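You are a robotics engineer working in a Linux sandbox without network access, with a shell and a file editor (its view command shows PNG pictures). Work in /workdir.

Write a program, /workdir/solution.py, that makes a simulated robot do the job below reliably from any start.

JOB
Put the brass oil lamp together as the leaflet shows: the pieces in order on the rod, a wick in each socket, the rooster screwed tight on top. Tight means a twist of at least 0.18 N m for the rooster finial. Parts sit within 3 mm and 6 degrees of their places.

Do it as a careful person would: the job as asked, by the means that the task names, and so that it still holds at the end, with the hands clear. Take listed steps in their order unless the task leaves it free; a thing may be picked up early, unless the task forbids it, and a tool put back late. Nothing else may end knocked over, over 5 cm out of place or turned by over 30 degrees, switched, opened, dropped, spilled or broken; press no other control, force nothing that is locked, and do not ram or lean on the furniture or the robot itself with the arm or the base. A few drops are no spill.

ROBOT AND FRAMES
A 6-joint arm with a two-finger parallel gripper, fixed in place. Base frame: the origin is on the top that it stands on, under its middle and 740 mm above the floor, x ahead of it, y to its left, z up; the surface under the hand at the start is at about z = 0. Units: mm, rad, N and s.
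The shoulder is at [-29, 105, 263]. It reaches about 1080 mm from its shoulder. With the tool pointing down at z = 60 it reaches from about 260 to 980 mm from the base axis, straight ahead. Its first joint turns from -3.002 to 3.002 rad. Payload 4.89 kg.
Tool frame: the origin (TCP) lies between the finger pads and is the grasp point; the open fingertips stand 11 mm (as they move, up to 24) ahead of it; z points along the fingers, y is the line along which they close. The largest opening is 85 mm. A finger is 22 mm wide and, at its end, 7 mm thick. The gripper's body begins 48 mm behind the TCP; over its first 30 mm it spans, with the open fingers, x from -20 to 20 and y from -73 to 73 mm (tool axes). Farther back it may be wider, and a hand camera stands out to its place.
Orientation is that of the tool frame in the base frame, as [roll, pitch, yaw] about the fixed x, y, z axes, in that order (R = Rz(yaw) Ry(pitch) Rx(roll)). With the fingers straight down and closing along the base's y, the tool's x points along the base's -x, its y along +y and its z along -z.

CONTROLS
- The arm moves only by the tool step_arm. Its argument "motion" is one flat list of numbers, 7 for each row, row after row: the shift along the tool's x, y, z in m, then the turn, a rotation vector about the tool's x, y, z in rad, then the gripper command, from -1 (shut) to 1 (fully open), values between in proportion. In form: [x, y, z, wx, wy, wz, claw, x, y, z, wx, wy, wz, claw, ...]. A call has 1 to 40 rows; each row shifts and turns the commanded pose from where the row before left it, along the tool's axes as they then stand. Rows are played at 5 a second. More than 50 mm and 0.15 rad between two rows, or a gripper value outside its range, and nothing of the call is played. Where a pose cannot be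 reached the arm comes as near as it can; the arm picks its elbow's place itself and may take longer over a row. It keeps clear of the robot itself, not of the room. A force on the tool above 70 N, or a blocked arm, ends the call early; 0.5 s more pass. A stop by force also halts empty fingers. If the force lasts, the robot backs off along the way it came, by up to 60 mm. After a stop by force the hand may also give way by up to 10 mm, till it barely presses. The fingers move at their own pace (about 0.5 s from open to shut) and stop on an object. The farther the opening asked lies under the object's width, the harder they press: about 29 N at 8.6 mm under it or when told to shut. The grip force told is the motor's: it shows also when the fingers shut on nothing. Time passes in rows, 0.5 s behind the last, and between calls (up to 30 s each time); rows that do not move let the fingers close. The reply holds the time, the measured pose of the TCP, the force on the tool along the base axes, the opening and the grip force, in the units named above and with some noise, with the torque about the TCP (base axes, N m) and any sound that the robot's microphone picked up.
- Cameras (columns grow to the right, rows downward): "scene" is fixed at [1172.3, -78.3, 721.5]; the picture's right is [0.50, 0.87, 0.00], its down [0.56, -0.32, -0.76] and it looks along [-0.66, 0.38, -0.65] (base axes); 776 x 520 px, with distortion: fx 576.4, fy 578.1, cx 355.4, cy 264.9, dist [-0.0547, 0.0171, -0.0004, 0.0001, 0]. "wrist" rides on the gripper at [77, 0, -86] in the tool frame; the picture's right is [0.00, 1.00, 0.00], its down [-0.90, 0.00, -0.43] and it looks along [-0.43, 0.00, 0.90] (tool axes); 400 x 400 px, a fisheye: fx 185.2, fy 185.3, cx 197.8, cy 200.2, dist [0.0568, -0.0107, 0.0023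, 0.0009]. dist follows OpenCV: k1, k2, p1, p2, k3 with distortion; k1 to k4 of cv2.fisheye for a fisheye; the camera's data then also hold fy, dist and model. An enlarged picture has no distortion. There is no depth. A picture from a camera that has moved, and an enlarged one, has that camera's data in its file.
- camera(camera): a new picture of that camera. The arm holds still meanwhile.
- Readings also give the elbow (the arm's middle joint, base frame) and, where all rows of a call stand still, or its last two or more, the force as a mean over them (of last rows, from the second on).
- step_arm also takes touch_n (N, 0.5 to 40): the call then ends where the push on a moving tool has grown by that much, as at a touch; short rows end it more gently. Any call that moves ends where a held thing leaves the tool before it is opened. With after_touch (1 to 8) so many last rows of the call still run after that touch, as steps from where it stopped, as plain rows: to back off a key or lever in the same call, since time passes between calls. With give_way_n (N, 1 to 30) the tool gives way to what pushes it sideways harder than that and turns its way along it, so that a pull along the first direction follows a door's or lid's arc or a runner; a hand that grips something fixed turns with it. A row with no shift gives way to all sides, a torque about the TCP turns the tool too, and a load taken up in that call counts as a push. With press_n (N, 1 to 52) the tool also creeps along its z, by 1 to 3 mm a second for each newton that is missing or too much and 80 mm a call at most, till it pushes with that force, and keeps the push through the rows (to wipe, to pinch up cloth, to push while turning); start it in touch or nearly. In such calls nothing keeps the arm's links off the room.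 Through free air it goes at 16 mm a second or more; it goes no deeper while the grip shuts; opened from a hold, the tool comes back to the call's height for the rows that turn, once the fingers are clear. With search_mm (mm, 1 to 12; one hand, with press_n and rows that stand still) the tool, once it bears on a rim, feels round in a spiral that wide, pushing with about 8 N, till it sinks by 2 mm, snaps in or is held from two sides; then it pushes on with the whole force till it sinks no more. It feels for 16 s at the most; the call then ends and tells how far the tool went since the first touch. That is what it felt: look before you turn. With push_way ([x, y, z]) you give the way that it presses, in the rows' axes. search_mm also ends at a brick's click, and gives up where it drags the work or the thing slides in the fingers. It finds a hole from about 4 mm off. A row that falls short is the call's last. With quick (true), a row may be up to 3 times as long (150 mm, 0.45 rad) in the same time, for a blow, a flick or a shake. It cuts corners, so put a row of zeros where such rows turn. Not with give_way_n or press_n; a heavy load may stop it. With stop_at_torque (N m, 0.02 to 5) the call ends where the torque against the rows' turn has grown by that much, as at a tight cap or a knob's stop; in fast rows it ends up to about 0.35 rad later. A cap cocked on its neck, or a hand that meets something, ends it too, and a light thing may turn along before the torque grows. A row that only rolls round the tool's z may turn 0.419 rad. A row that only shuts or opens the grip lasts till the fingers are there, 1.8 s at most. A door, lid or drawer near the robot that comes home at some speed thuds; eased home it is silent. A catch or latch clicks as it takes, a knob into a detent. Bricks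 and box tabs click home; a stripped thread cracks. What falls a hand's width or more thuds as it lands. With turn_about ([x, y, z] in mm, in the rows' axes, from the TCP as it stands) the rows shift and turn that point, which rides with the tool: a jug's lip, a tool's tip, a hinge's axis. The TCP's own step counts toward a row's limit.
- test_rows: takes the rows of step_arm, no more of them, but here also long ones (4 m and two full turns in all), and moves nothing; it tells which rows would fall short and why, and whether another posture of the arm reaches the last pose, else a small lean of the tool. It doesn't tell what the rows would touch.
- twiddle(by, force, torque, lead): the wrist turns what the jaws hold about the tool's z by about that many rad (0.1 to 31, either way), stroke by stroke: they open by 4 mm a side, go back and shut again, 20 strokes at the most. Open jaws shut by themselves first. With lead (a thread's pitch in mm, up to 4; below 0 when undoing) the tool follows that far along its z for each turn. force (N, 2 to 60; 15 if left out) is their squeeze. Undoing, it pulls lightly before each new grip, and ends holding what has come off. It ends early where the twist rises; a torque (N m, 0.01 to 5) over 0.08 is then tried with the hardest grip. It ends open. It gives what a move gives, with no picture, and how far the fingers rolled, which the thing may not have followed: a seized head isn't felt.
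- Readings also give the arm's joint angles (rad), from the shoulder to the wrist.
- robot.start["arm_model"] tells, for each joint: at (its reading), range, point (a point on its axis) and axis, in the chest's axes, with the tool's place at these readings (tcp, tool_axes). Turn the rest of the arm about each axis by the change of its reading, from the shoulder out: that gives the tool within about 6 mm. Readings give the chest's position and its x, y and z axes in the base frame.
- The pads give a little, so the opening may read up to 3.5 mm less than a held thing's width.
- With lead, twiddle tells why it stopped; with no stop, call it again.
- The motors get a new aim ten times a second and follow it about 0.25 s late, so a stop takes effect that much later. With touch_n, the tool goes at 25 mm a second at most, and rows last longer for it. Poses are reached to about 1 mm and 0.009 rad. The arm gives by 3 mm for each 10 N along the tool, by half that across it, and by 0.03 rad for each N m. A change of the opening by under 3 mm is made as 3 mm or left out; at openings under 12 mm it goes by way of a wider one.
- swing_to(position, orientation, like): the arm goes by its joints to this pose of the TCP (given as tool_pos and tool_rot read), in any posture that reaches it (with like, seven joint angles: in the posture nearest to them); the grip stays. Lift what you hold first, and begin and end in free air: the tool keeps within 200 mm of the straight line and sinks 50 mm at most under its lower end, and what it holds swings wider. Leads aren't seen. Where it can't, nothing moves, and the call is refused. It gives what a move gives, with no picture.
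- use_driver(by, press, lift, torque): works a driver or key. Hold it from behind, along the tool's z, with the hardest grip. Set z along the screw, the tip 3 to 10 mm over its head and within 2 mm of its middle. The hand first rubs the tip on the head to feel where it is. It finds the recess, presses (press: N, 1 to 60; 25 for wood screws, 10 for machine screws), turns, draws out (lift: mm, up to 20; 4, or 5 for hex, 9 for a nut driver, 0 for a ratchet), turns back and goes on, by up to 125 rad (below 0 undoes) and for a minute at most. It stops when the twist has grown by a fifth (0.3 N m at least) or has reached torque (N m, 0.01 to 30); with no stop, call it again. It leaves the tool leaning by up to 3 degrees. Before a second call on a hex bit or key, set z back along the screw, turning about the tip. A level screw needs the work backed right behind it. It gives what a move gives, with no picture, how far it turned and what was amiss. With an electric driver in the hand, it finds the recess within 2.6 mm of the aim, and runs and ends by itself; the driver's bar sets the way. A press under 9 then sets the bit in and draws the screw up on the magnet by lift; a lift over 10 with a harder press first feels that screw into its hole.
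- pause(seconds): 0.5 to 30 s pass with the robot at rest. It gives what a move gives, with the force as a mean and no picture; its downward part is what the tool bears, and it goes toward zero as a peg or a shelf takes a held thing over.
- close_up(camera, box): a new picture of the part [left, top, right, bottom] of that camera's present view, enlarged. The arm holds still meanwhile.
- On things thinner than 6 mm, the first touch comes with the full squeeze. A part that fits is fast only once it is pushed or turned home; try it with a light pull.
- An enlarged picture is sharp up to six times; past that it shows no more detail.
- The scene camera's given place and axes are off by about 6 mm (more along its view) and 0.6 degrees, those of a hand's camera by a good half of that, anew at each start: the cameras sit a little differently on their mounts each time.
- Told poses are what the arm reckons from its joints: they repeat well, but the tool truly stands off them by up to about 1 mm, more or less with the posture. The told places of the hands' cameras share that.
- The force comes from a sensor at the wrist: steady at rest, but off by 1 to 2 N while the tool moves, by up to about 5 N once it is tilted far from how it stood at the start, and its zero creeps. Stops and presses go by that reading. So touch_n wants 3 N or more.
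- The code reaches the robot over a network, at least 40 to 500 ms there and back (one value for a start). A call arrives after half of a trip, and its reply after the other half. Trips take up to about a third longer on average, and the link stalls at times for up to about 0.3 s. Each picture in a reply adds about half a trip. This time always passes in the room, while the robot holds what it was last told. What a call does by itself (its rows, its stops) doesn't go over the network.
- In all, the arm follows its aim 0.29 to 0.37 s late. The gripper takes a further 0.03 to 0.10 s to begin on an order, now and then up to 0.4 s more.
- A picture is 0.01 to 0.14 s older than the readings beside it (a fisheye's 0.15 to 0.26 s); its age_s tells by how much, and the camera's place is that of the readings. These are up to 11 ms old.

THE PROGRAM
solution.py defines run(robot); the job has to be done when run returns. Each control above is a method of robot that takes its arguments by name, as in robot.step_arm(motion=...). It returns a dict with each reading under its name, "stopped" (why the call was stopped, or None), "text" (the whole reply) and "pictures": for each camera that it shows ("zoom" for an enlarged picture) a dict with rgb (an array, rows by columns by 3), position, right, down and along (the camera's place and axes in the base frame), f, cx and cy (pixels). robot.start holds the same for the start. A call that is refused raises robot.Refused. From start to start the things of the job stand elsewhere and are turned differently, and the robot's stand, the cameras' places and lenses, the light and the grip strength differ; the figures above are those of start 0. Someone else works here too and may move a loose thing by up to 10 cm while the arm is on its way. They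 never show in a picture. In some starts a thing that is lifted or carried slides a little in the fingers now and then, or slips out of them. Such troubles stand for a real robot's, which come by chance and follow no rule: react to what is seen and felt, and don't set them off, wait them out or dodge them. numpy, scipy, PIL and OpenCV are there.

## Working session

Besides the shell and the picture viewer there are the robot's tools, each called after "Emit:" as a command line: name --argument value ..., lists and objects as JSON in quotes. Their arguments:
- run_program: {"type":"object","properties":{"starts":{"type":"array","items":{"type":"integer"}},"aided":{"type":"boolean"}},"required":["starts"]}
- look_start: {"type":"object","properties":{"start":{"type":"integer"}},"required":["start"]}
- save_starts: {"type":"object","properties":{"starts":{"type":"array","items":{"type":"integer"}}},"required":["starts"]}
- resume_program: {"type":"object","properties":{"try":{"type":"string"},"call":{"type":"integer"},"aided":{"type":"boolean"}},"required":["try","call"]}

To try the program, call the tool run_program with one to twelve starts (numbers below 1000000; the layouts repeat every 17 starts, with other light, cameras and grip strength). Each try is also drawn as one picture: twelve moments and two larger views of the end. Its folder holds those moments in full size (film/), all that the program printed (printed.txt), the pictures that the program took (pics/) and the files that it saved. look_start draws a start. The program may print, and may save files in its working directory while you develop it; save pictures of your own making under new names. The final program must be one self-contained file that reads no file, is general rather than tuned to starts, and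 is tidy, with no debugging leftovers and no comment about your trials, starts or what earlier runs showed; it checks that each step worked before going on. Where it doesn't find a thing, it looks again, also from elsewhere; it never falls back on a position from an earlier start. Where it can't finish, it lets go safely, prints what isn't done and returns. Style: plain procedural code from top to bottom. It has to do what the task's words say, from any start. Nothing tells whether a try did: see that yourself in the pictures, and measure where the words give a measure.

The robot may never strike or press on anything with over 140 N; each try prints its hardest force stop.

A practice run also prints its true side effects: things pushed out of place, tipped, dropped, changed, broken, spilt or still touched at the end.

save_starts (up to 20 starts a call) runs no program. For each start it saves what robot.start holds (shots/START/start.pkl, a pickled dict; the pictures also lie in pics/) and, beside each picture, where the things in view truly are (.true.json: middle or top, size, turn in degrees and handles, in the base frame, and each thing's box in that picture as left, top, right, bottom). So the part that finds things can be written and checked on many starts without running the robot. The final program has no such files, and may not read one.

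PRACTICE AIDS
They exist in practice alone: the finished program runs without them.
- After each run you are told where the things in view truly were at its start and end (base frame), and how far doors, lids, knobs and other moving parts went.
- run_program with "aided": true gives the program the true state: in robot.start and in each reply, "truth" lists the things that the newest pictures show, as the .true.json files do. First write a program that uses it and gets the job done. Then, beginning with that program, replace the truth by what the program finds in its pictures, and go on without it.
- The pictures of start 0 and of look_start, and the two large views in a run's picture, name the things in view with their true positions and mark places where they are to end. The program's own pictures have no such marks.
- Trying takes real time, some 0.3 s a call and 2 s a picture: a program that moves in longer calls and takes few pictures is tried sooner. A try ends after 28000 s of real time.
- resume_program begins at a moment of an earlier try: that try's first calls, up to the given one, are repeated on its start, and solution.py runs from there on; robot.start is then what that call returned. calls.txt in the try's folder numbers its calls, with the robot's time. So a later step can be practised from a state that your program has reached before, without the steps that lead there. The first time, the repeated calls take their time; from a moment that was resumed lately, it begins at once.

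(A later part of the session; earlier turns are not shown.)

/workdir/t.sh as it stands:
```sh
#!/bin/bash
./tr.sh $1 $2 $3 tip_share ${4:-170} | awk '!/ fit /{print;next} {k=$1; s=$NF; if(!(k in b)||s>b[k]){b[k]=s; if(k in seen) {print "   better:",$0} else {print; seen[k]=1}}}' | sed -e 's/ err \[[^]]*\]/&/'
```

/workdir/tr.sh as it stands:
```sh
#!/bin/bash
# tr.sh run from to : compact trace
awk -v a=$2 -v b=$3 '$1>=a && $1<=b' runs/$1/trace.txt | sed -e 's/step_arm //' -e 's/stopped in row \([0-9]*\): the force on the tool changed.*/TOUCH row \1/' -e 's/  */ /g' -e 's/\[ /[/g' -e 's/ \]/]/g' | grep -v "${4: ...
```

```bash
cd /workdir && wc -l src/*.py && cat build.sh && ./t.sh 033_start1037 378 392; ./t.sh 033_start1026 412 424
```

```text
   52 src/a_head.py
   98 src/b_geom.py
  117 src/c_shapes.py
  100 src/d_cam.py
  128 src/e_fit.py
  226 src/f_move.py
  252 src/g_look.py
  299 src/h_pick.py
  326 src/i_build.py
  112 src/j_screw.py
   92 src/z_run.py
 1802 total
#!/bin/bash
cd /workdir; cat src/*.py "$@" > solution.py; python3 -m py_compile solution.py && wc -l solution.py
cat src/*.py > lib.py
378 travel<put_down t 649.5 n 40 [735.9 309. 96.3] err [0.4 1.7 0.2] F [-0.5 -1.2 -2.6] T [0.21 0.04 -0.15] w 25.2 
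379 travel<put_down t 650.5 n 1 [735.8 309.1 95.9] err [0.3 1.8 -0.2] F [-0.6 -1.1 -2.7] T [0.2 0.04 -0.15] w 25.2 
380 put_down<pick_up t 652.0 n 3 [736. 308.8 61.] err [0.5 1.5 -0.1] F [-0.7 -0.6 -3.4] T [0.19 0.09 -0.08] w 25.2 
381 fit check_held<put_down rooster [722.82 319.36 36.68] d [-0.17 -0.03 0.04] turn [0. 0. 0.] share 0.47
   better: 381 fit check_held<put_down rooster [722.91 319.44 35.98] d [-0.08 0.05 -0.66] turn [-0.3 -1. -0.5] share 0.53
382 put_down<pick_up t 654.6 n 5 [736.7 308.5 33.8] err [0.3 1.7 0.] F [-1.2 -0.5 -2.4] T [0.18 0.01 -0.18] w 25.2 
383 put_down<pick_up t 657.6 n 19 [737.1 307.9 22.1] err [0.7 1.1 12.3] F [-0.7 -0.4 -2.7] T [0.14 0.05 -0.1] w 25.2 TOUCH row 12
384 grip<let_go t 659.0 n 2 [736.7 308.3 22.2] err [0.3 1.5 0.1] F [-0.4 -0.2 -1.7] T [0.17 0.11 -0.02] w 38.4 
385 let_go<put_down t 660.5 n 6 [756.2 290.8 34.3] err [-11.5 10.5 -6.3] F [-0.4 -0.8 -1.5] T [0.18 0.09 -0.11] w 38.4 
386 travel<inspect t 662.2 n 21 [752.5 292.4 103.4] err [31.1 -28.7 -64.8] F [-0.9 -0.7 -1.4] T [0.18 0.05 -0.14] w 26.4 
386 PRINT Trouble: the arm did not get where it was sent (None).
387 recover<attempt t 664.9 n 9 [750.4 292. 146.] err [-2.1 -0.4 -17.4] F [-0.9 -0.2 -1.8] T [0.17 0.1 -0.1] w 26.4 
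388 travel<park t 670.7 n 25 [494.2 -287.3 403.1] err [0.9 0.2 3.1] F [0.2 0.2 0.5] T [-0.03 0.12 -0.01] w 26.4 
390 rec scene lamp [498.7 315.8 115.2] 0.72
391 rec scene rooster [720.4 324.3 16.3] 0.6
392 travel<inspect t 678.3 n 26 [719.7 325. 165.9] err [-1. 0.3 -1.6] F [0. 0.9 1.4] T [-0.04 -0.03 -0.01] w 26.4 
412 travel<put_down t 781.2 n 27 [509.6 616.4 94.7] err [-0.7 0.2 -0.4] F [-0.9 1.8 1.8] T [0.23 0.09 -0.05] w 25.2 
413 put_down<pick_up t 782.8 n 3 [509.8 616.4 59.6] err [-0.5 0.2 -0.5] F [-1. 2.2 1.8] T [0.26 0.09 -0.02] w 25.2 
414 fit check_held<put_down rooster [519.66 599.93 34.89] d [-0.18 0.11 -0.07] turn [0. 0. 0.] share 0.19
   better: 414 fit check_held<put_down rooster [519.74 599.72 34.56] d [-0.1 -0.1 -0.4] turn [-1. -1.1 -1.] share 0.32
   better: 414 fit check_held<put_down rooster [519.35 600.66 35.1] d [-0.49 0.84 0.15] turn [6.4 3.4 0.8] share 0.51
415 put_down<pick_up t 785.7 n 5 [508.7 617.9 34.1] err [-0.6 -0.2 -0.3] F [-1.3 2. 2.8] T [0.35 0.15 -0.06] w 25.2 
416 put_down<pick_up t 788.7 n 19 [509.2 617.8 22.1] err [-0.1 -0.3 11.7] F [-1. 2.2 4.4] T [0.33 0.2 -0.09] w 25.2 TOUCH row 12
417 grip<let_go t 790.2 n 2 [509.2 617.8 22.] err [-0.1 -0.3 -0.1] F [-1.1 2. 3.9] T [0.33 0.17 -0.08] w 37.2 
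418 let_go<put_down t 792.0 n 6 [493. 643.3 35.7] err [4.1 -10.2 -5.1] F [-1.2 1.6 3.6] T [0.35 0.13 -0.05] w 37.2 
419 travel<inspect t 793.5 n 20 [493.6 640.5 102.3] err [-26.2 40.8 -65.2] F [-1.1 2. 3.6] T [0.3 0.11 -0.08] w 26.4 
419 PRINT Trouble: the arm did not get where it was sent (None).
420 recover<attempt t 797.5 n 9 [493.4 638.8 162.7] err [-0.2 -1.7 0.4] F [-1.2 1.7 3.6] T [0.28 0.09 -0.06] w 26.4 
421 travel<park t 802.2 n 19 [524. 235.2 399.9] err [0.4 -0.4 -0.1] F [-0.6 -0.3 -0.3] T [-0.04 -0.13 -0.02] w 26.4 
423 rec scene lamp [162.5 554. 115.2] 0.65
424 rec scene rooster [522.4 600.1 16.3] 0.49
```

```bash
cd /workdir && cat src/a_head.py src/b_geom.py src/c_shapes.py src/d_cam.py
```

```text
"""Assemble the brass oil lamp: pieces on the rod, wicks in the sockets, rooster screwed on top.

Lengths are in mm and angles in rad.  A pose of the hand is [x, y, z, azimuth, tilt]: the fingers
close along a level line, the hand camera lies toward the azimuth, and a positive tilt leans the
hand that way.  A shape is a list of convex point sets in the frame of its thing.
"""
from types import SimpleNamespace

import cv2
import numpy as np
from scipy.spatial.transform import Rotation

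UP = np.array([0.0, 0.0, 1.0])
FIFTH = 2 * np.pi / 5

# The arm and its stand.
BASE_AXIS = np.array([60.0, 0.0])
SHOULDER_HEIGHT, UPPER_ARM, FOREARM, SIDE_OFFSET, WRIST_LINK, HAND_LENGTH = 263, 425, 392, 134, 100, 242
JOINT_LOW = np.array([-2.9, -1.55, 0.16, -1.0, 0.35, -2.98])
JOINT_HIGH = np.array([2.1, 1.85, 2.78, 4.2, 2.79, 2.98])
STAND = [(x, y, 55, 105) for x in (-95, 10, 115) for y in (-185, -115, -45, 25, 95)]
STAND += [(60, 0, 80, 330), (-85, -175, 45, 1500)]
FULL_OPENING = 85.0
SHUT = 0.0
TOUCH = 5.0                                  # N of push that end a careful move
HOVER = 12.0                                 # gap between a held piece and the rod's tip while looking
RISES = (120, 70, 35, 16, 0)                 # heights over a grip by which the hand comes down
BACK_OFF = 45.0                              # way that the opened fingers draw back along their length
LEAN, LOW_TILT = 0.73, -1.01                 # tilts of the hand that takes a lying thing and that stands it up
FETCH_TILTS = 0.04 * np.arange(-19, 19)
FOOT_SHIFT = 40.0                            # how far the foot is slid aside where it is in the way
FORK, WIDE = 15.0, 72.0                      # openings that turn the rooster loosely, and that turn round it
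TIGHT, FIRM = 0.3, 0.23                      # N m of twist that are aimed at, and that do if it rises no more
AZIMUTHS = np.arange(36) * 2 * np.pi / 36
DISH_YAWS = np.arange(6) * FIFTH / 6

# The map of the wall and the leaflet: half its width, and its cells.
MAP_SPAN, MAP_CELL = 1400, 10
LEAFLET_HEIGHT, LEAFLET_LEAN = 270.0, 0.43
TABLE_HUES = np.array([-0.28, -0.145])       # of the green table in white light

job = SimpleNamespace()


class Trouble(Exception):
    """A step did not work; the text says what was seen or felt."""


class Dropped(Trouble):
    """What the fingers held has left them."""


# ---------------------------------------------------------------- geometry

def wrap(angle, period=2 * np.pi):
    return (angle + period / 2) % period - period / 2


def heading(azimuth):
    return np.stack([np.cos(azimuth), np.sin(azimuth), 0.0 * azimuth], -1)


def azimuth_of(vector):
    return np.arctan2(vector[..., 1], vector[..., 0])


def turned(rotation_vector):
    return Rotation.from_rotvec(rotation_vector).as_matrix()


def tool_axes(pose):
    """The tool's axes, as columns, for one pose or many."""
    level, tilt = heading(pose[..., 3]), pose[..., 4:5]
    x = level * np.cos(tilt) - UP * np.sin(tilt)
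    z = -level * np.sin(tilt) - UP * np.cos(tilt)
    return np.stack([x, np.cross(z, x), z], -1)


def shifted(pose, shift):
    return np.r_[pose[:3] + shift, pose[3:]]


def fingertip_reach(opening):
    """How far the fingertips stand ahead of the TCP."""
    return np.sqrt(57.0 ** 2 - (opening / 2 - 6.4) ** 2) - 33.0


def pad_corner(opening, side=1):
    """The middle between the pads' front corners on the camera's side (1) or the other (-1)."""
    return np.array([10.5 * side, 0.0, fingertip_reach(opening) - 0.5])


def pose_with(tool_point, place, azimuth, tilt):
    """The pose that brings a point of the tool frame to a place."""
    pose = np.r_[place, azimuth, tilt]
    return shifted(pose, -tool_axes(pose) @ tool_point)


def solve_arm(poses):
    """Joint angles for the poses, and each link's ends, radius and number of covering balls."""
    axes = tool_axes(poses)
    x, z = axes[:, :, 0], axes[:, :, 2]
    wrist = poses[:, :3] - HAND_LENGTH * z
    out = wrist[:, :2] - BASE_AXIS
    q1 = azimuth_of(out) - np.arcsin(np.minimum(SIDE_OFFSET / np.linalg.norm(out, axis=1), 1))
    ahead = heading(q1)
    side = np.cross(UP, ahead)
    link = np.cross(z, side)
    link /= np.linalg.norm(link, axis=1)[:, None]
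    base = np.r_[BASE_AXIS, SHOULDER_HEIGHT]
    knuckle = wrist - WRIST_LINK * link
    far, high = ((knuckle - base) * ahead).sum(1), knuckle[:, 2] - SHOULDER_HEIGHT
    bend = (far ** 2 + high ** 2 - UPPER_ARM ** 2 - FOREARM ** 2) / (2 * UPPER_ARM * FOREARM)
    q3 = np.arccos(np.clip(bend, -1, 1))
    q2 = np.arctan2(far, high) - np.arctan2(FOREARM * np.sin(q3), UPPER_ARM + FOREARM * np.cos(q3))
    q4 = q2 + q3 + np.arctan2(link[:, 2], (link * ahead).sum(1))
    q5 = np.arccos((z * side).sum(1))
    q6 = np.arctan2(-(x * np.cross(z, link)).sum(1), -(x * link).sum(1))
    elbow = base + UPPER_ARM * (ahead * np.sin(q2)[:, None] + UP * np.cos(q2)[:, None])
    links = [(elbow + 8 * side, knuckle - (SIDE_OFFSET - 8) * side, 68, 11), (knuckle - 150 * side, knuckle, 44, 6),
             (knuckle - 20 * link, wrist, 44, 5), (wrist - 20 * z, wrist + 95 * z, 46, 4),
             ((base + elbow) / 2 + SIDE_OFFSET * side, elbow + SIDE_OFFSET * side, 80, 5)]
    return np.stack([q1, q2, q3, q4, q5, q6], 1), links


def hand_balls(opening):
    """Balls [x, y, z, radius] in the tool frame that cover the hand; the first 16 are the fingers."""
    half, tip = opening / 2, fingertip_reach(opening)
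    balls = [(x, s * (half + 7), tip - back, 7.5) for s in (-1, 1) for x in (-5, 5) for back in (6, 16, 27, 38)]
    for share in np.linspace(0, 1, 4):
        y = (half + 17) * (1 - share) + (44 + half / 3) * share
        balls += [(0, s * y, (tip - 48) * (1 - share) - 78 * share, 19) for s in (-1, 1)]
    balls += [(0, y, -70, 25) for y in (-20, 20)] + [(0, 0, -118, 45)]
    balls += [(-40, y, z, 18) for y in (-8, 8) for z in (-96, -112)] + [(81, 0, -97, 21), (54, 0, -115, 14)]
    return np.array(balls, float)


def robot_balls(poses, opening, load):
    """Middles and radii of balls that cover hand, load and arm, and the joint angles."""
    joints, links = solve_arm(poses)
    hand = np.vstack([hand_balls(opening), load])
    middles = [poses[:, None, :3] + np.einsum('nij,mj->nmi', tool_axes(poses), hand[:, :3])]
    radii = [hand[:, 3]]
    for first, last, radius, count in links:
        share = np.linspace(0, 1, count)[None, :, None]
        middles.append(first[:, None] * (1 - share) + last[:, None] * share)
        radii.append(np.full(count, radius))
    return np.hstack(middles), np.concatenate(radii), joints


# ---------------------------------------------------------------- the lamp's parts

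def ring(radius, height, count=48):
    return radius * heading(np.arange(count) * 2 * np.pi / count) + height * UP


def lathe(*profiles):
    """One convex part for each list of (radius, height)."""
    return [np.vstack([ring(*point) for point in profile]) for profile in profiles]


def five_times(points):
    return [points @ turned(k * FIFTH * UP).T for k in range(5)]


def make_kind(name, solid, lines=(), period=0.0, grip=None, tilts=(0.66, 0.75), leans=(), lying_grip=None):
    """A kind of thing: its shape, the lines on its top, and the turn after which it looks the same (0 if round).

    grip is the width that the fingers take when it stands, and the height of the pads' low corners.
    tilts are those of the hand then; a strong tilt lets the rod pass beside the hand.
    leans are the angles of its axis from the upright at which it can lie.
    lying_grip is the width that they take then, and the corners' place along its axis and under it.
    """
    points = np.vstack(solid)
    rests = [turned([-lean, 0, 0]) @ turned(flip * UP) for lean in (0, *leans)
             for flip in ([0, np.pi] if lean and period else [0])]
    return SimpleNamespace(name=name, solid=solid, lines=list(lines), period=period, rests=rests, grip=grip,
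                           tilts=tilts, lying_grip=lying_grip, points=points, height=points[:, 2].max(), seat=0.0)


def bead(name, profiles, **handling):
    top = profiles[-1][-1]
    return make_kind(name, lathe(*profiles), [ring(*top), ring(BORE, top[1])], **handling)


def dish(name, bowl, spout, height, sockets=()):
    spout = np.array(spout, float)
    solid = lathe(bowl, [(13, 3), (13, height - 1), (12, height)]) + five_times(np.vstack([spout, spout * [1, -1, 1]]))
    return make_kind(name, solid, [ring(12.1, height), ring(BORE, height), *sockets], FIFTH, grip=(26, 6.7))


def rooster_solid():
    plates = [[(-4, 16), (-4, 25), (2.5, 25), (3.6, 16)],
              [(-4, 24.7), (-13.2, 28.7), (-18, 37.9), (-1.2, 42.4), (5.9, 43.5), (14.5, 37.4), (10.6, 29.3), (2.5, 25)],
              [(-18, 37.9), (-18.1, 51.5), (-7.7, 47.8), (-1.2, 42.4)],
              [(-18.1, 51.5), (-20.7, 62.8), (-15.7, 65.9), (-11.1, 63.6), (-7.7, 47.8)],
              [(-18.1, 52.5), (-25.5, 55.8), (-20, 58.6)],
              [(5.9, 43.5), (9.2, 54.5), (16.2, 60.2), (23.8, 58.7), (27.4, 51.6), (21.2, 34.7), (14.5, 37.4)]]
    body = [np.array([(x, y, z) for x, z in plate for y in (-4.9, 4.9)]) for plate in plates]
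    return lathe([(12.1, 0), (13, 1.7), (13, 12.4), (7.3, 16.8)]) + body


def pad_lines(opening):
    """The edges of the finger pads that the hand camera sees, in the tool frame."""
    half, tip, lines = opening / 2, fingertip_reach(opening), []
    for side in (-1, 1):
        face = [(12.05, side * (half + y), tip - z) for y, z in ((1.57, 4.3), (6.6, 4.3), (6.6, 38.4), (1.57, 38.4))]
        edge = [(x, side * half, tip - z) for x, z in ((9.76, 1.06), (-9.76, 1.06), (-9.76, 35))]
        lines += [np.array(face), np.array(edge[:2]), np.array(edge[1:])]
    return lines


BORE, ROD_RADIUS, ROD_TOP = 4.5, 4.0, 239.0
SOCKET, SOCKET_TOP = np.array([42.7, 0.0, 3.0]), 13.0
FOOT = make_kind('lamp', lathe([(66, 0), (66, 5), (58.2, 12), (43.6, 19.4)], [(41, 21), (25.6, 27.2)],
                               [(25.6, 27.2), (16, 35)], [(19.2, 36.6), (19.2, 40)]), grip=(8, 45))
TALL_BALUSTER = bead('tall baluster', [[(17, 0), (17, 3.6), (13, 7.2)], [(13, 8.7), (21, 19.7), (11.6, 36)],
                                       [(11.6, 36), (11.5, 48)]],
                     grip=(23, 37.2), leans=(1.37, 1.9), lying_grip=(42, 23, 12))
COLLAR = bead('flat collar', [[(19.6, 0), (23, 2.2), (23, 10.8), (19.3, 13)]],
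              grip=(46, 2.4), leans=(1.57,), lying_grip=(46, 17, 14))
BALL = bead('ball bead', [[(11.2, 0), (16.1, 6), (17.1, 13), (16.1, 20), (11, 26)]],
            grip=(34, 3.7), leans=(1.57,), lying_grip=(34, 19, 13))
WAISTED_BALUSTER = bead('waisted baluster', [[(16, 0), (16, 3.7), (9.6, 8.5)], [(9.6, 8.5), (9.6, 23)],
                                             [(9.6, 23), (16, 28.3), (16, 32)]],
                        grip=(32, 2.4), leans=(1.57,), lying_grip=(32, 31, 10))
CONE = bead('cone bead', [[(18, 0), (18.1, 7.9), (9.5, 20)]],
            grip=(36, 2.4), tilts=(0.0, 0.15), leans=(2.19, 1.57, 3.14), lying_grip=(36, 14, 13))
LARGE_DISH = dish('large dish', [(50, 0), (64.7, 16.7), (63, 17.4)],
                  [(75.4, 0.9, 16.7), (73.7, 5.1, 16.8), (63.3, 15.2, 16.8), (49.8, 3.6, 0)], 27,
                  five_times(ring(8.6, SOCKET_TOP, 24) + SOCKET * [1, 1, 0]))
SMALL_DISH = dish('small dish', [(30.2, 0), (41.3, 11.9), (39.8, 12.4)],
                  [(48, 0.6, 11.9), (47, 3.3, 12), (40.6, 9.8, 12), (30, 2.3, 0)], 23)
WICK = make_kind('wick', lathe([(4.9, 0), (6, 1.4), (6, 21.1), (3.5, 24.1)]), [ring(3.5, 24.1)],
                 grip=(12, 12.6), tilts=(0.35, 0.5, 0.66), leans=(1.57,), lying_grip=(12, 18, 4))
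WICK_TIP = np.vstack([ring(1.0, WICK.height + rise, 6) for rise in (2.5, 4.5, 6.5, 8.5)])
ROOSTER = make_kind('rooster', rooster_solid(), period=2 * np.pi,
                    grip=(10, 24), tilts=(0.0,), leans=(1.73,), lying_grip=(26, 19.5, 7.7))
PIECES = [TALL_BALUSTER, COLLAR, LARGE_DISH, BALL, WAISTED_BALUSTER, SMALL_DISH, CONE]
KINDS = [*PIECES, WICK, ROOSTER]
for under, upon in zip([FOOT, *PIECES], [*PIECES, ROOSTER]):
    upon.seat = under.seat + under.height


def placed(parts, place, axes):
    return [place + part @ axes.T for part in parts]


def lamp_with(pieces):
    """The kind of the lamp with these pieces on its rod; the wicks count with the large dish."""
    solid = [part + piece.seat * UP for piece in [FOOT, *pieces] for part in piece.solid]
    if LARGE_DISH not in pieces:
        return make_kind('lamp', solid)
    return make_kind('lamp', solid + five_times(WICK.points + SOCKET + LARGE_DISH.seat * UP), period=FIFTH)


def make_thing(kind, place, axes, worth=1.0):
    """A thing where it was seen, how surely, and upright cylinders [x, y, radius, top] that cover it."""
    parts = placed(kind.solid, place, axes)
    cylinders = [(*place[:2], ROD_RADIUS + 1, ROD_TOP + 1)] if kind.name == 'lamp' else []
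    for part in parts:
        middle, radius = cv2.minEnclosingCircle(part[:, :2].astype(np.float32))
        cylinders.append((*middle, radius, part[:, 2].max() + (11 if kind is WICK else 0)))
    return SimpleNamespace(kind=kind, place=place, axes=axes, parts=parts, cylinders=cylinders,
                           middle=np.vstack(parts).mean(0), worth=worth)


# ---------------------------------------------------------------- cameras

def camera_axes(pic):
    return np.column_stack([pic['right'], pic['down'], pic['along']])


def project(pic, points):
    """Pixels of points of the base frame."""
    local = (points - pic['position']) @ camera_axes(pic)
    flat = local[..., :2] / np.maximum(local[..., 2:], 1.0)
    if 'dist' in pic:
        k, r = pic['dist'], np.linalg.norm(flat, axis=-1, keepdims=True) + 1e-9
        if pic['model'] == 'fisheye':
            t = np.arctan(r)
            flat = flat * t * (1 + k[0] * t ** 2 + k[1] * t ** 4 + k[2] * t ** 6 + k[3] * t ** 8) / r
        else:
            r = np.minimum(r, 1.2)
            flat = flat * (1 + k[0] * r ** 2 + k[1] * r ** 4)
    return flat * [pic['f'], pic.get('fy', pic['f'])] + [pic['cx'], pic['cy']]


def on_plane(pic, pixels, height):
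    """Where the rays through pixels of a scene picture or a close-up meet a level plane."""
    flat = (pixels - np.array([pic['cx'], pic['cy']])) / [pic['f'], pic.get('fy', pic['f'])]
    if 'dist' in pic:
        square = (flat ** 2).sum(-1, keepdims=True)
        flat = flat / (1 + pic['dist'][0] * square + pic['dist'][1] * square ** 2)
    ray = flat[..., :1] * pic['right'] + flat[..., 1:] * pic['down'] + pic['along']
    return pic['position'] + ray * (height - pic['position'][2]) / np.minimum(ray[..., 2:], -0.02)


def pixels_per_mm(pic, point):
    return pic['f'] / max((point - pic['position']) @ pic['along'], 40)


def in_picture(pic, pixels, border=0):
    size = np.array(pic['rgb'].shape[1::-1])
    return ((pixels >= border) & (pixels <= size - 1 - border)).all(-1)


def hues(rgb):
    """Red and blue against green, on a log scale: these do not change with the brightness."""
    level = np.log(np.maximum(rgb, 0) + 8)
    return level[..., 0] - level[..., 1], level[..., 2] - level[..., 1]


def disc(radius):
    return cv2.getStructuringElement(cv2.MORPH_ELLIPSE, (2 * int(radius) + 1,) * 2)


def balanced(rgb, camera):
    """The picture without the colour cast that the table has shown in this camera so far."""
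    red, blue = hues(cv2.blur(rgb, (7, 7)))
    green = (red < -0.13) & (blue < -0.03) & (blue > -0.35) & (red - blue > -0.33)
    if green.mean() > 0.03:
        job.table_hues[camera].append([np.median(red[green]), np.median(blue[green])])
    red_gain, blue_gain = np.exp(TABLE_HUES - np.median(job.table_hues[camera] or [TABLE_HUES], 0))
    return rgb * np.float32([red_gain, 1, blue_gain])


def prepared(pic, camera):
    """The picture, with its camera's corrected data and with masks.

    These tell what is brass, bare work table, pale wall or leaflet, and the wood of the wick rack.
    """
    rgb = balanced(pic['rgb'].astype(np.float32), camera)
    soft = cv2.GaussianBlur(rgb, (0, 0), 1.0)
    red, blue = hues(soft)
    brass = (blue < -0.38) & (blue + 1.2 * red < -0.05)
    lens = wrist_lens() if camera == 'wrist' else {key: job.scene_turn @ pic[key] for key in ('right', 'down', 'along')}
    return dict(pic, **lens, camera=camera, smooth=cv2.GaussianBlur(rgb, (0, 0), 0.6), brass=brass,
                bare=(red < -0.06) & (blue < (0.1 if camera == 'wrist' else -0.07)) & ~brass,
                pale=(abs(red - 0.03) < 0.11) & (abs(blue + 0.03) < 0.14) & (soft.sum(2) > 180),
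                wood=(red > 0.3) & (blue < -0.2) & ~brass)


def wrist_lens():
    """The hand camera's data where the hand is now."""
    axes = job.axes @ job.wrist_axes
    return dict(position=job.place + job.axes @ job.wrist_place, right=axes[:, 0], down=axes[:, 1], along=axes[:, 2])


def close_up(camera, points, spare=0.0):
    """An enlarged picture that takes in the points, with some mm to spare around them."""
    lens = dict(job.wrist, **wrist_lens()) if camera == 'wrist' else job.scene
    size = np.array(lens['rgb'].shape[1::-1])
    pixels = project(lens, points)
    low, high = pixels.min(0), pixels.max(0)
    rim = spare * lens['f'] / np.linalg.norm(points.mean(0) - lens['position'])
    half = size * np.clip((((high - low) / 2 + rim) / size).max(), 1 / 12, 0.25)
    middle = np.clip((low + high) / 2, half, size - half)
    box = [int(round(v)) for v in (*(middle - half), *(middle + half))]
    pic = job.robot.close_up(camera=camera, box=box)['pictures']['zoom']
    if camera == 'wrist':
        job.axes = Rotation.from_matrix(camera_axes(pic) @ job.told_axes.T).as_matrix()
        job.place = pic['position'] - job.axes @ job.told_place
    job.view = prepared(pic, camera)
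    return job.view
```

```bash
cd /workdir && cat src/e_fit.py src/f_move.py
```

```text
# ---------------------------------------------------------------- fitting shapes to pictures

def silhouette(pic, parts):
    mask = np.zeros(pic['rgb'].shape[:2], np.uint8)
    for part in parts:
        pixels = np.clip(project(pic, part), -4000, 4000)
        cv2.fillConvexPoly(mask, cv2.convexHull(np.round(pixels * 16).astype(np.int32)), 1, shift=4)
    return mask


def sample(image, pixels):
    """The image's values at a table of pixels."""
    return cv2.remap(image, pixels.astype(np.float32), None, cv2.INTER_LINEAR, borderMode=cv2.BORDER_REPLICATE)


def share_of(colour, points):
    """The share of the points at which the last close-up shows a colour."""
    return sample(job.view[colour].astype(np.uint8), project(job.view, points)[None]).mean()


def trace(pic, loop):
    """Evenly spaced points on a closed line, and its normals in the picture."""
    pixels = project(pic, loop)
    edges = np.roll(pixels, -1, 0) - pixels
    lengths = np.linalg.norm(edges, axis=1) + 1e-9
    ends = np.cumsum(lengths)
    spots = np.arange(ends[-1] % 3 / 2, ends[-1], max(3, ends[-1] / 400))
    k = np.searchsorted(ends, spots)
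    rest = ((ends[k] - spots) / lengths[k])[:, None]
    return loop[k] * rest + np.roll(loop, -1, 0)[k] * (1 - rest), edges[k, ::-1] * [1, -1] / lengths[k, None]


def outline(pic, parts):
    """Points on the outline of the parts as the picture sees them, and its outward normals."""
    hulls = [part[cv2.convexHull(project(pic, part).astype(np.float32), returnPoints=False)[:, 0]] for part in parts]
    points, normals = (np.vstack(column) for column in zip(*(trace(pic, hull) for hull in hulls)))
    free = sample(silhouette(pic, parts), (project(pic, points) + 1.6 * normals)[None])[0] == 0
    return points[free], normals[free]


def find_edges(image, pixels, normals, reach, brass):
    """How far along each normal the best edge lies, and how clear it is, from 0 to 1."""
    steps = np.arange(-reach - 2, reach + 2.1, 0.5)
    along = normals[:, ::-1] * [1, -1]
    lines = pixels[:, None] + steps[None, :, None] * normals[:, None]
    colours = sum(sample(image, lines + side * along[:, None]) for side in (-1, 0, 1)) / 3
    change = np.linalg.norm(colours[:, 5:-3] - colours[:, 3:-5], axis=2)
    contrast = change / (change + 0.06 * colours[:, 4:-4].sum(2) + 3)
    score = contrast * np.exp(-0.4 * (steps[4:-4] / reach) ** 2)
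    if brass:
        warmth = np.minimum(np.subtract(*hues(colours)), 0.55)
        score *= 0.2 + 0.8 * np.clip((warmth[:, :-8] - warmth[:, 8:]) / 0.27, 0, 1)
    peak = (change[:, 1:-1] >= change[:, 2:]) & (change[:, 1:-1] >= change[:, :-2])
    score = score[:, 1:-1] * peak
    rows, best = np.arange(len(pixels)), score.argmax(1)
    before, at, after = (change[rows, best + k] for k in range(3))
    between = 0.25 * (before - after) / np.minimum(before - 2 * at + after, -1e-6)
    return steps[5:-5][best] + np.clip(between, -0.25, 0.25), np.clip(score[rows, best] / 0.3, 0, 1)


def visible_edges(pic, kind, place, axes):
    """The edges of a thing that the picture can show: points, normals, and whether brass ends there."""
    edges = [(*outline(pic, placed(kind.solid, place, axes)), True)] if kind.solid else []
    eye = axes.T @ (pic['position'] - place)
    lines = [line for line in kind.lines if not kind.solid or eye[2] - line[0, 2] > 0.1 * np.linalg.norm(eye)]
    edges += [(*trace(pic, line), False) for line in placed(lines, place, axes)]
    inside = [in_picture(pic, project(pic, points), 3) for points, _, _ in edges]
    return [(points[k], normals[k], brass) for (points, normals, brass), k in zip(edges, inside) if k.any()]


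def freedom_of(shifts=(), turns=()):
    return np.array([np.r_[shift, 0, 0, 0] for shift in shifts] + [np.r_[0, 0, 0, turn] for turn in turns])


def fit(pic, kind, place, axes, freedom, slack=3.0):
    """Move a shape onto the edges in a picture, which lie up to slack mm off at first.

    Each row of freedom is a shift and a turn in the base frame by which the thing may well be off.
    Gives the place, the axes, and the share of the shape's edges that then lie on a clear edge.
    """
    image = pic['smooth']
    start_place, start_axes, amounts, share = place, axes, np.zeros(len(freedom)), 0.0
    for reach in np.round(np.geomspace(max(slack * pixels_per_mm(pic, place), 3), 1.6, 6)):
        slopes, offsets, weights = [], [], []
        for points, normals, brass in visible_edges(pic, kind, place, axes):
            pixels = project(pic, points)
            offset, weight = find_edges(image, pixels, normals, reach, brass)
            moves = freedom[:, None, :3] + np.cross(freedom[:, None, 3:], points - place)
            slopes.append(((project(pic, points + 0.01 * moves) - pixels) * normals).sum(2).T / 0.01)
            offsets.append(offset)
            weights.append(weight)
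        if not slopes:
            return place, axes, 0.0
        slope, offset, weight = np.vstack(slopes), np.concatenate(offsets), np.concatenate(weights)
        step = np.zeros(len(freedom))
        for scale in (reach, reach / 2, reach / 4, reach / 4):
            trust = 0.3 * weight / (1 + ((offset - slope @ step) / max(scale, 1)) ** 2) ** 2
            normal = slope.T @ (slope * trust[:, None]) + np.eye(len(freedom))
            step = np.linalg.solve(normal, slope.T @ (trust * offset) - amounts)
        amounts += step
        change = amounts @ freedom
        place, axes = start_place + change[:3], turned(change[3:]) @ start_axes
        share = np.mean((np.abs(offset - slope @ step) < 1.0) * np.clip(2 * weight - 0.2, 0, 1))
    return place, axes, share


def match(pic, evidence, kind, place, axes, span):
    """Slide a shape's silhouette by up to span over evidence that is 1 on brass and -1 off it.

    Gives how well it then agrees, in square mm and as a share of its size, and its place.
    """
    parts = placed(kind.solid, place, axes)
    points = np.vstack(parts)
    middle, pixels = points.mean(0), project(pic, points)
    scale = pixels_per_mm(pic, middle)
    rim, pad = int(3 * scale) + 1, int(span * scale) + 1
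    corner = np.floor(pixels.min(0)) - rim
    size = np.minimum(np.ceil(pixels.max(0) - corner) + rim, 1200).astype(int)
    canvas = dict(pic, cx=pic['cx'] - corner[0], cy=pic['cy'] - corner[1], rgb=np.empty((size[1], size[0], 0)))
    inside = silhouette(canvas, parts).astype(np.float32)
    template = 1.6 * inside - 0.6 * cv2.dilate(inside, disc(rim))
    shift = np.array([[1, 0, pad - corner[0]], [0, 1, pad - corner[1]]])
    window = cv2.warpAffine(evidence, shift, tuple(size + 2 * pad), flags=cv2.INTER_NEAREST)
    _, best, _, spot = cv2.minMaxLoc(cv2.matchTemplate(window, template, cv2.TM_CCORR))
    moved = on_plane(pic, project(pic, middle) + spot - pad, middle[2]) - middle
    return best / scale ** 2, best / np.abs(template).sum(), place + moved


# ---------------------------------------------------------------- planning

def obstacles(ignore=None):
    """Upright cylinders [x, y, radius, top] round all that stands in the hand's way."""
    return STAND + job.rack + [cylinder for thing in job.things if thing is not ignore for cylinder in thing.cylinders]


def load_balls():
    """Balls in the tool frame that cover what the hand holds."""
    if job.held is None:
        return np.empty((0, 4))
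    points = np.vstack(job.held.parts)
    points = points[np.unique(np.round(points / 18), axis=0, return_index=True)[1]]
    return np.column_stack([points, np.full(len(points), 4.0)])


def gaps(poses, opening, cylinders):
    """For each pose, the gaps of the robot's balls to things, wall and table; very negative out of reach."""
    middles, radii, joints = robot_balls(poses, opening, load_balls())
    to_things = np.full(middles.shape[:2], 500.0)
    for x, y, radius, top in cylinders:
        across, over = np.hypot(middles[..., 0] - x, middles[..., 1] - y) - radius, middles[..., 2] - top
        gap = np.where((across > 0) & (over > 0), np.hypot(across, over), np.maximum(across, over))
        to_things = np.minimum(to_things, gap)
    to_table = (middles[..., 2] - radii)[:, 16:len(hand_balls(opening))] + 8
    reached = ((joints > JOINT_LOW) & (joints < JOINT_HIGH)).all(1)
    return np.where(reached[:, None], np.hstack([to_things - radii, wall_gap(middles) - radii, to_table]), -500.0)


def wall_gap(points):
    """How far points keep from the wall, and from the leaflet that leans toward it."""
    cell = np.clip((points[..., :2] + MAP_SPAN) / MAP_CELL, 0, len(job.wall_gap) - 1).astype(int)
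    out, height = points @ job.wall_normal, points[..., 2]
    to_face = (out - job.leaflet_front) * np.cos(LEAFLET_LEAN) + height * np.sin(LEAFLET_LEAN)
    beside, over = job.wall_gap[cell[..., 0], cell[..., 1]], np.maximum(to_face, height - LEAFLET_HEIGHT)
    both = (beside > 0) & (over > 0) & (out < job.leaflet_front)
    return np.minimum(np.where(both, np.hypot(beside, over), np.maximum(beside, over)), out - job.wall_front) - 15


def merits(options, opening, cylinders):
    """For each list of poses, the room that it leaves, less a little for an awkward turn or a strong tilt."""
    options = np.array(options)
    if job.held:
        drawn_back = options[:, [-1, -1]]
        drawn_back[..., :3] += np.outer([0, 60], UP) - BACK_OFF * tool_axes(drawn_back)[..., 2]
        options = np.hstack([options, drawn_back])
    room = gaps(options.reshape(-1, 5), opening, cylinders).min(1).reshape(options.shape[:2]).min(1)
    awkward = np.abs(wrap(options[:, 0, 3] - azimuth_of(BASE_AXIS - options[:, 0, :2])))
    awkward += 15 * (np.abs(options[:, 0, 4]) - np.abs(options[:, 0, 4]).min())
    merit = np.minimum(room, 20) + np.clip(room - 20, 0, 40) / 10 + 12 - awkward
    for pose in job.failed_grips:
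        offsets = options[:, -1] - pose
        merit[(np.linalg.norm(offsets[:, :3], axis=1) < 25) & (np.abs(wrap(offsets[:, 3])) < 0.6) & (merit > 0)] /= 3
    return np.where(room > 0, merit, room)


def choose(options, opening, cylinders, purpose):
    """The best of several lists of poses."""
    merit = merits(options, opening, cylinders)
    if merit.max() < -4:
        raise Trouble(f'the hand has no room to {purpose}')
    return np.array(options[merit.argmax()])


def to_polar(pose):
    """Distance and bearing from the first joint's axis, height, the wrist's turn and the tilt."""
    out = pose[:2] - BASE_AXIS
    bearing, first_joint = azimuth_of(out), solve_arm(pose[None])[0][0, 0]
    turn = wrap(pose[3] - first_joint - np.pi) + wrap(first_joint - bearing)
    return np.array([np.linalg.norm(out), bearing, pose[2], turn, pose[4]])


def sweep(corners):
    """Closely spaced poses along a way given by polar corners."""
    points = [corners[0][None]]
    for a, b in zip(corners, corners[1:]):
        step = b - a
        length = np.linalg.norm([step[0], max(a[0], b[0]) * step[1], step[2]])
        count = int(np.ceil(max(length / 36, np.hypot(step[1] + step[3], step[4]) / 0.12) - 1e-6))
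        points.append(np.linspace(a, b, 2 * count + 1)[1:])
    far, bearing, height, turn, tilt = np.vstack(points).T
    return np.column_stack([BASE_AXIS + far[:, None] * heading(bearing)[:, :2], height, bearing + np.pi + turn, tilt])


def ways_between(first, last):
    """Lists of polar corners: up, across and down, straight or by a detour, the shortest first."""
    chance = np.random.default_rng(0)
    ways = []
    for height in (100, 150, 210, 290, 350, 420):
        leave, arrive = first.copy(), last.copy()
        leave[2], arrive[2] = max(first[2], height), max(last[2], height)
        ways.append([first, leave, arrive, last])
        for detour in range(36):
            shares = np.sort(chance.choice([0, 0, 0.5, 1, 1], (1 + detour % 2, 5)), 0)
            vias = leave + (arrive - leave) * shares
            if detour > 8:
                vias[:, 0] = chance.choice([300, 380, 460, 560, 680, 800])
                vias[:, 1] += chance.normal(0, 0.15)
            ways.append([first, leave, *vias, arrive, last])
    return sorted(ways, key=lambda way: np.linalg.norm(np.diff(way, axis=0) * [1, 500, 1.3, 150, 150], axis=1).sum())


def with_side_steps(ways):
    """The ways with a level step before they rise and after they sink, for where there is no room overhead."""
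    chance = np.random.default_rng(0)
    for first, leave, *vias, arrive, last in 3 * ways:
        out, back = chance.normal(0, [40, 0.15, 0, 0.5, 0.15], (2, 5)) * chance.choice([0, 1, 1], (2, 1))
        yield [first, first + out, leave + out, *vias, arrive + back, last + back, last]


def find_way(start, goal, opening):
    """Poses along a short, low way that keeps clear of everything, or None."""
    cylinders = obstacles()
    start_gap, goal_gap = gaps(np.array([start, goal]), opening, cylinders)
    plain = ways_between(to_polar(start), to_polar(goal))
    for margin, side_steps in ((28, False), (14, False), (20, True), (6, False), (8, True)):
        for corners in with_side_steps(plain) if side_steps else plain:
            way = sweep(corners)
            from_start = np.linalg.norm(way[:, :2] - start[:2], axis=1, keepdims=True)
            to_goal = np.linalg.norm(way[:, :2] - goal[:2], axis=1, keepdims=True)
            wanted = np.minimum(margin, np.minimum(start_gap + 0.1 * from_start, goal_gap + 0.1 * to_goal) - 3)
            if all((gaps(way[k::4], opening, cylinders) >= wanted[k::4]).all() for k in range(min(4, len(way)))):
                return way[2::2] if len(way) > 1 else way
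    return None


# ---------------------------------------------------------------- moving

def note(reply):
    job.reply = reply
    job.place = np.array(reply['tool_pos'], float)
    job.axes = Rotation.from_euler('xyz', reply['tool_rot']).as_matrix()
    job.width = reply['gripper_width']
    job.force = np.array(reply.get('mean force', reply['contact_force']), float)


def pose_of(place, axes):
    azimuth = azimuth_of(axes[:, 1]) + np.pi / 2
    return np.r_[place, azimuth, np.arctan2(-axes[:, 2] @ heading(azimuth), -axes[2, 2])]


def here():
    """The pose that the hand is in."""
    return pose_of(job.place, job.axes)


def aimed():
    """The pose that the hand was last told to go to; the next row counts from it."""
    return pose_of(job.aim_place, job.aim_axes)


def send(poses, stops):
    """Make one call with a row for each pose, and keep track of the aim.  Tells whether it ran to its end."""
    place, axes, rows = job.aim_place, job.aim_axes, []
    for pose in poses:
        turn = Rotation.from_matrix(axes.T @ tool_axes(pose)).as_rotvec()
        rows += [*(axes.T @ (pose[:3] - place) / 1000), *turn, 2 * job.opening / FULL_OPENING - 1]
        place, axes = pose[:3], tool_axes(pose)
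    note(job.robot.step_arm(motion=[float(value) for value in rows], **stops))
    if "row's line" in (job.reply['stopped'] or ''):
        way = place - job.aim_place
        place, axes = place + way * ((job.place - place) @ way) / max(way @ way, 1.0), job.axes
    elif job.reply['stopped']:
        place, axes = job.place, job.axes
    astray = np.linalg.norm(job.place - place) > 12 or Rotation.from_matrix(job.axes.T @ axes).magnitude() > 0.06
    job.aim_place, job.aim_axes = (job.place, job.axes) if astray else (place, axes)
    return not (job.reply['stopped'] or astray)


def play(poses, opening=None, rest=2, **stops):
    """Run the hand through the poses and rest for some rows.  Tells whether it got to the last pose."""
    job.opening = job.opening if opening is None else opening
    poses = np.vstack([poses, np.tile(poses[-1], (rest, 1))])
    for first in range(0, len(poses), 40):
        arrived = send(poses[first:first + 40], stops)
        if job.held and job.width < job.held_width - 5:
            name, job.held = job.held.kind.name, None
            job.may_lie.add(name)
            raise Dropped(f'the {name} has slipped out of the fingers')
        if not arrived:
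            return False
    return True


def grip(opening):
    """Move the fingers while the arm holds still."""
    job.opening = min(opening, FULL_OPENING)
    note(job.robot.step_arm(motion=2 * ([0.0] * 6 + [float(2 * job.opening / FULL_OPENING - 1)])))


def slide(goal, opening=None, step=36.0, **stops):
    """Go straight to a pose."""
    way = goal - aimed()
    way[3] = wrap(way[3])
    count = int(max(np.linalg.norm(way[:3]) / step, np.linalg.norm(way[3:]) / 0.12)) + 1
    return play(np.linspace(aimed(), aimed() + way, count + 1)[1:], opening, **stops)


def move_by(shift, **how):
    return slide(shifted(aimed(), shift), **how)


def travel(goal, opening=None):
    """Go to a pose by a way that keeps clear."""
    width = max(job.width, job.opening if opening is None else opening)
    way = find_way(here(), goal, width)
    if way is None:
        raise Trouble('there is no free way for the arm')
    if not play(way, opening):
        raise Trouble(f"the arm did not get where it was sent ({job.reply['stopped']})")
    if np.linalg.norm(job.place - job.aim_place) > 3:
        job.aim_place = job.place


def settle(goal, point, way_in, opening=None, **stops):
    """Come to a pose from a shift away, in stages that take out the arm's error at a point of the tool."""
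    bias = np.zeros(5)
    for share in (1.0, 0.45, 0.15, 0.0):
        stage = shifted(goal, share * way_in)
        if not slide(stage + bias, opening, **stops):
            return None
        bias[4] += stage[4] - here()[4]
        bias[:3] += stage[:3] + tool_axes(stage) @ point - job.place - job.axes @ point
    return bias
```

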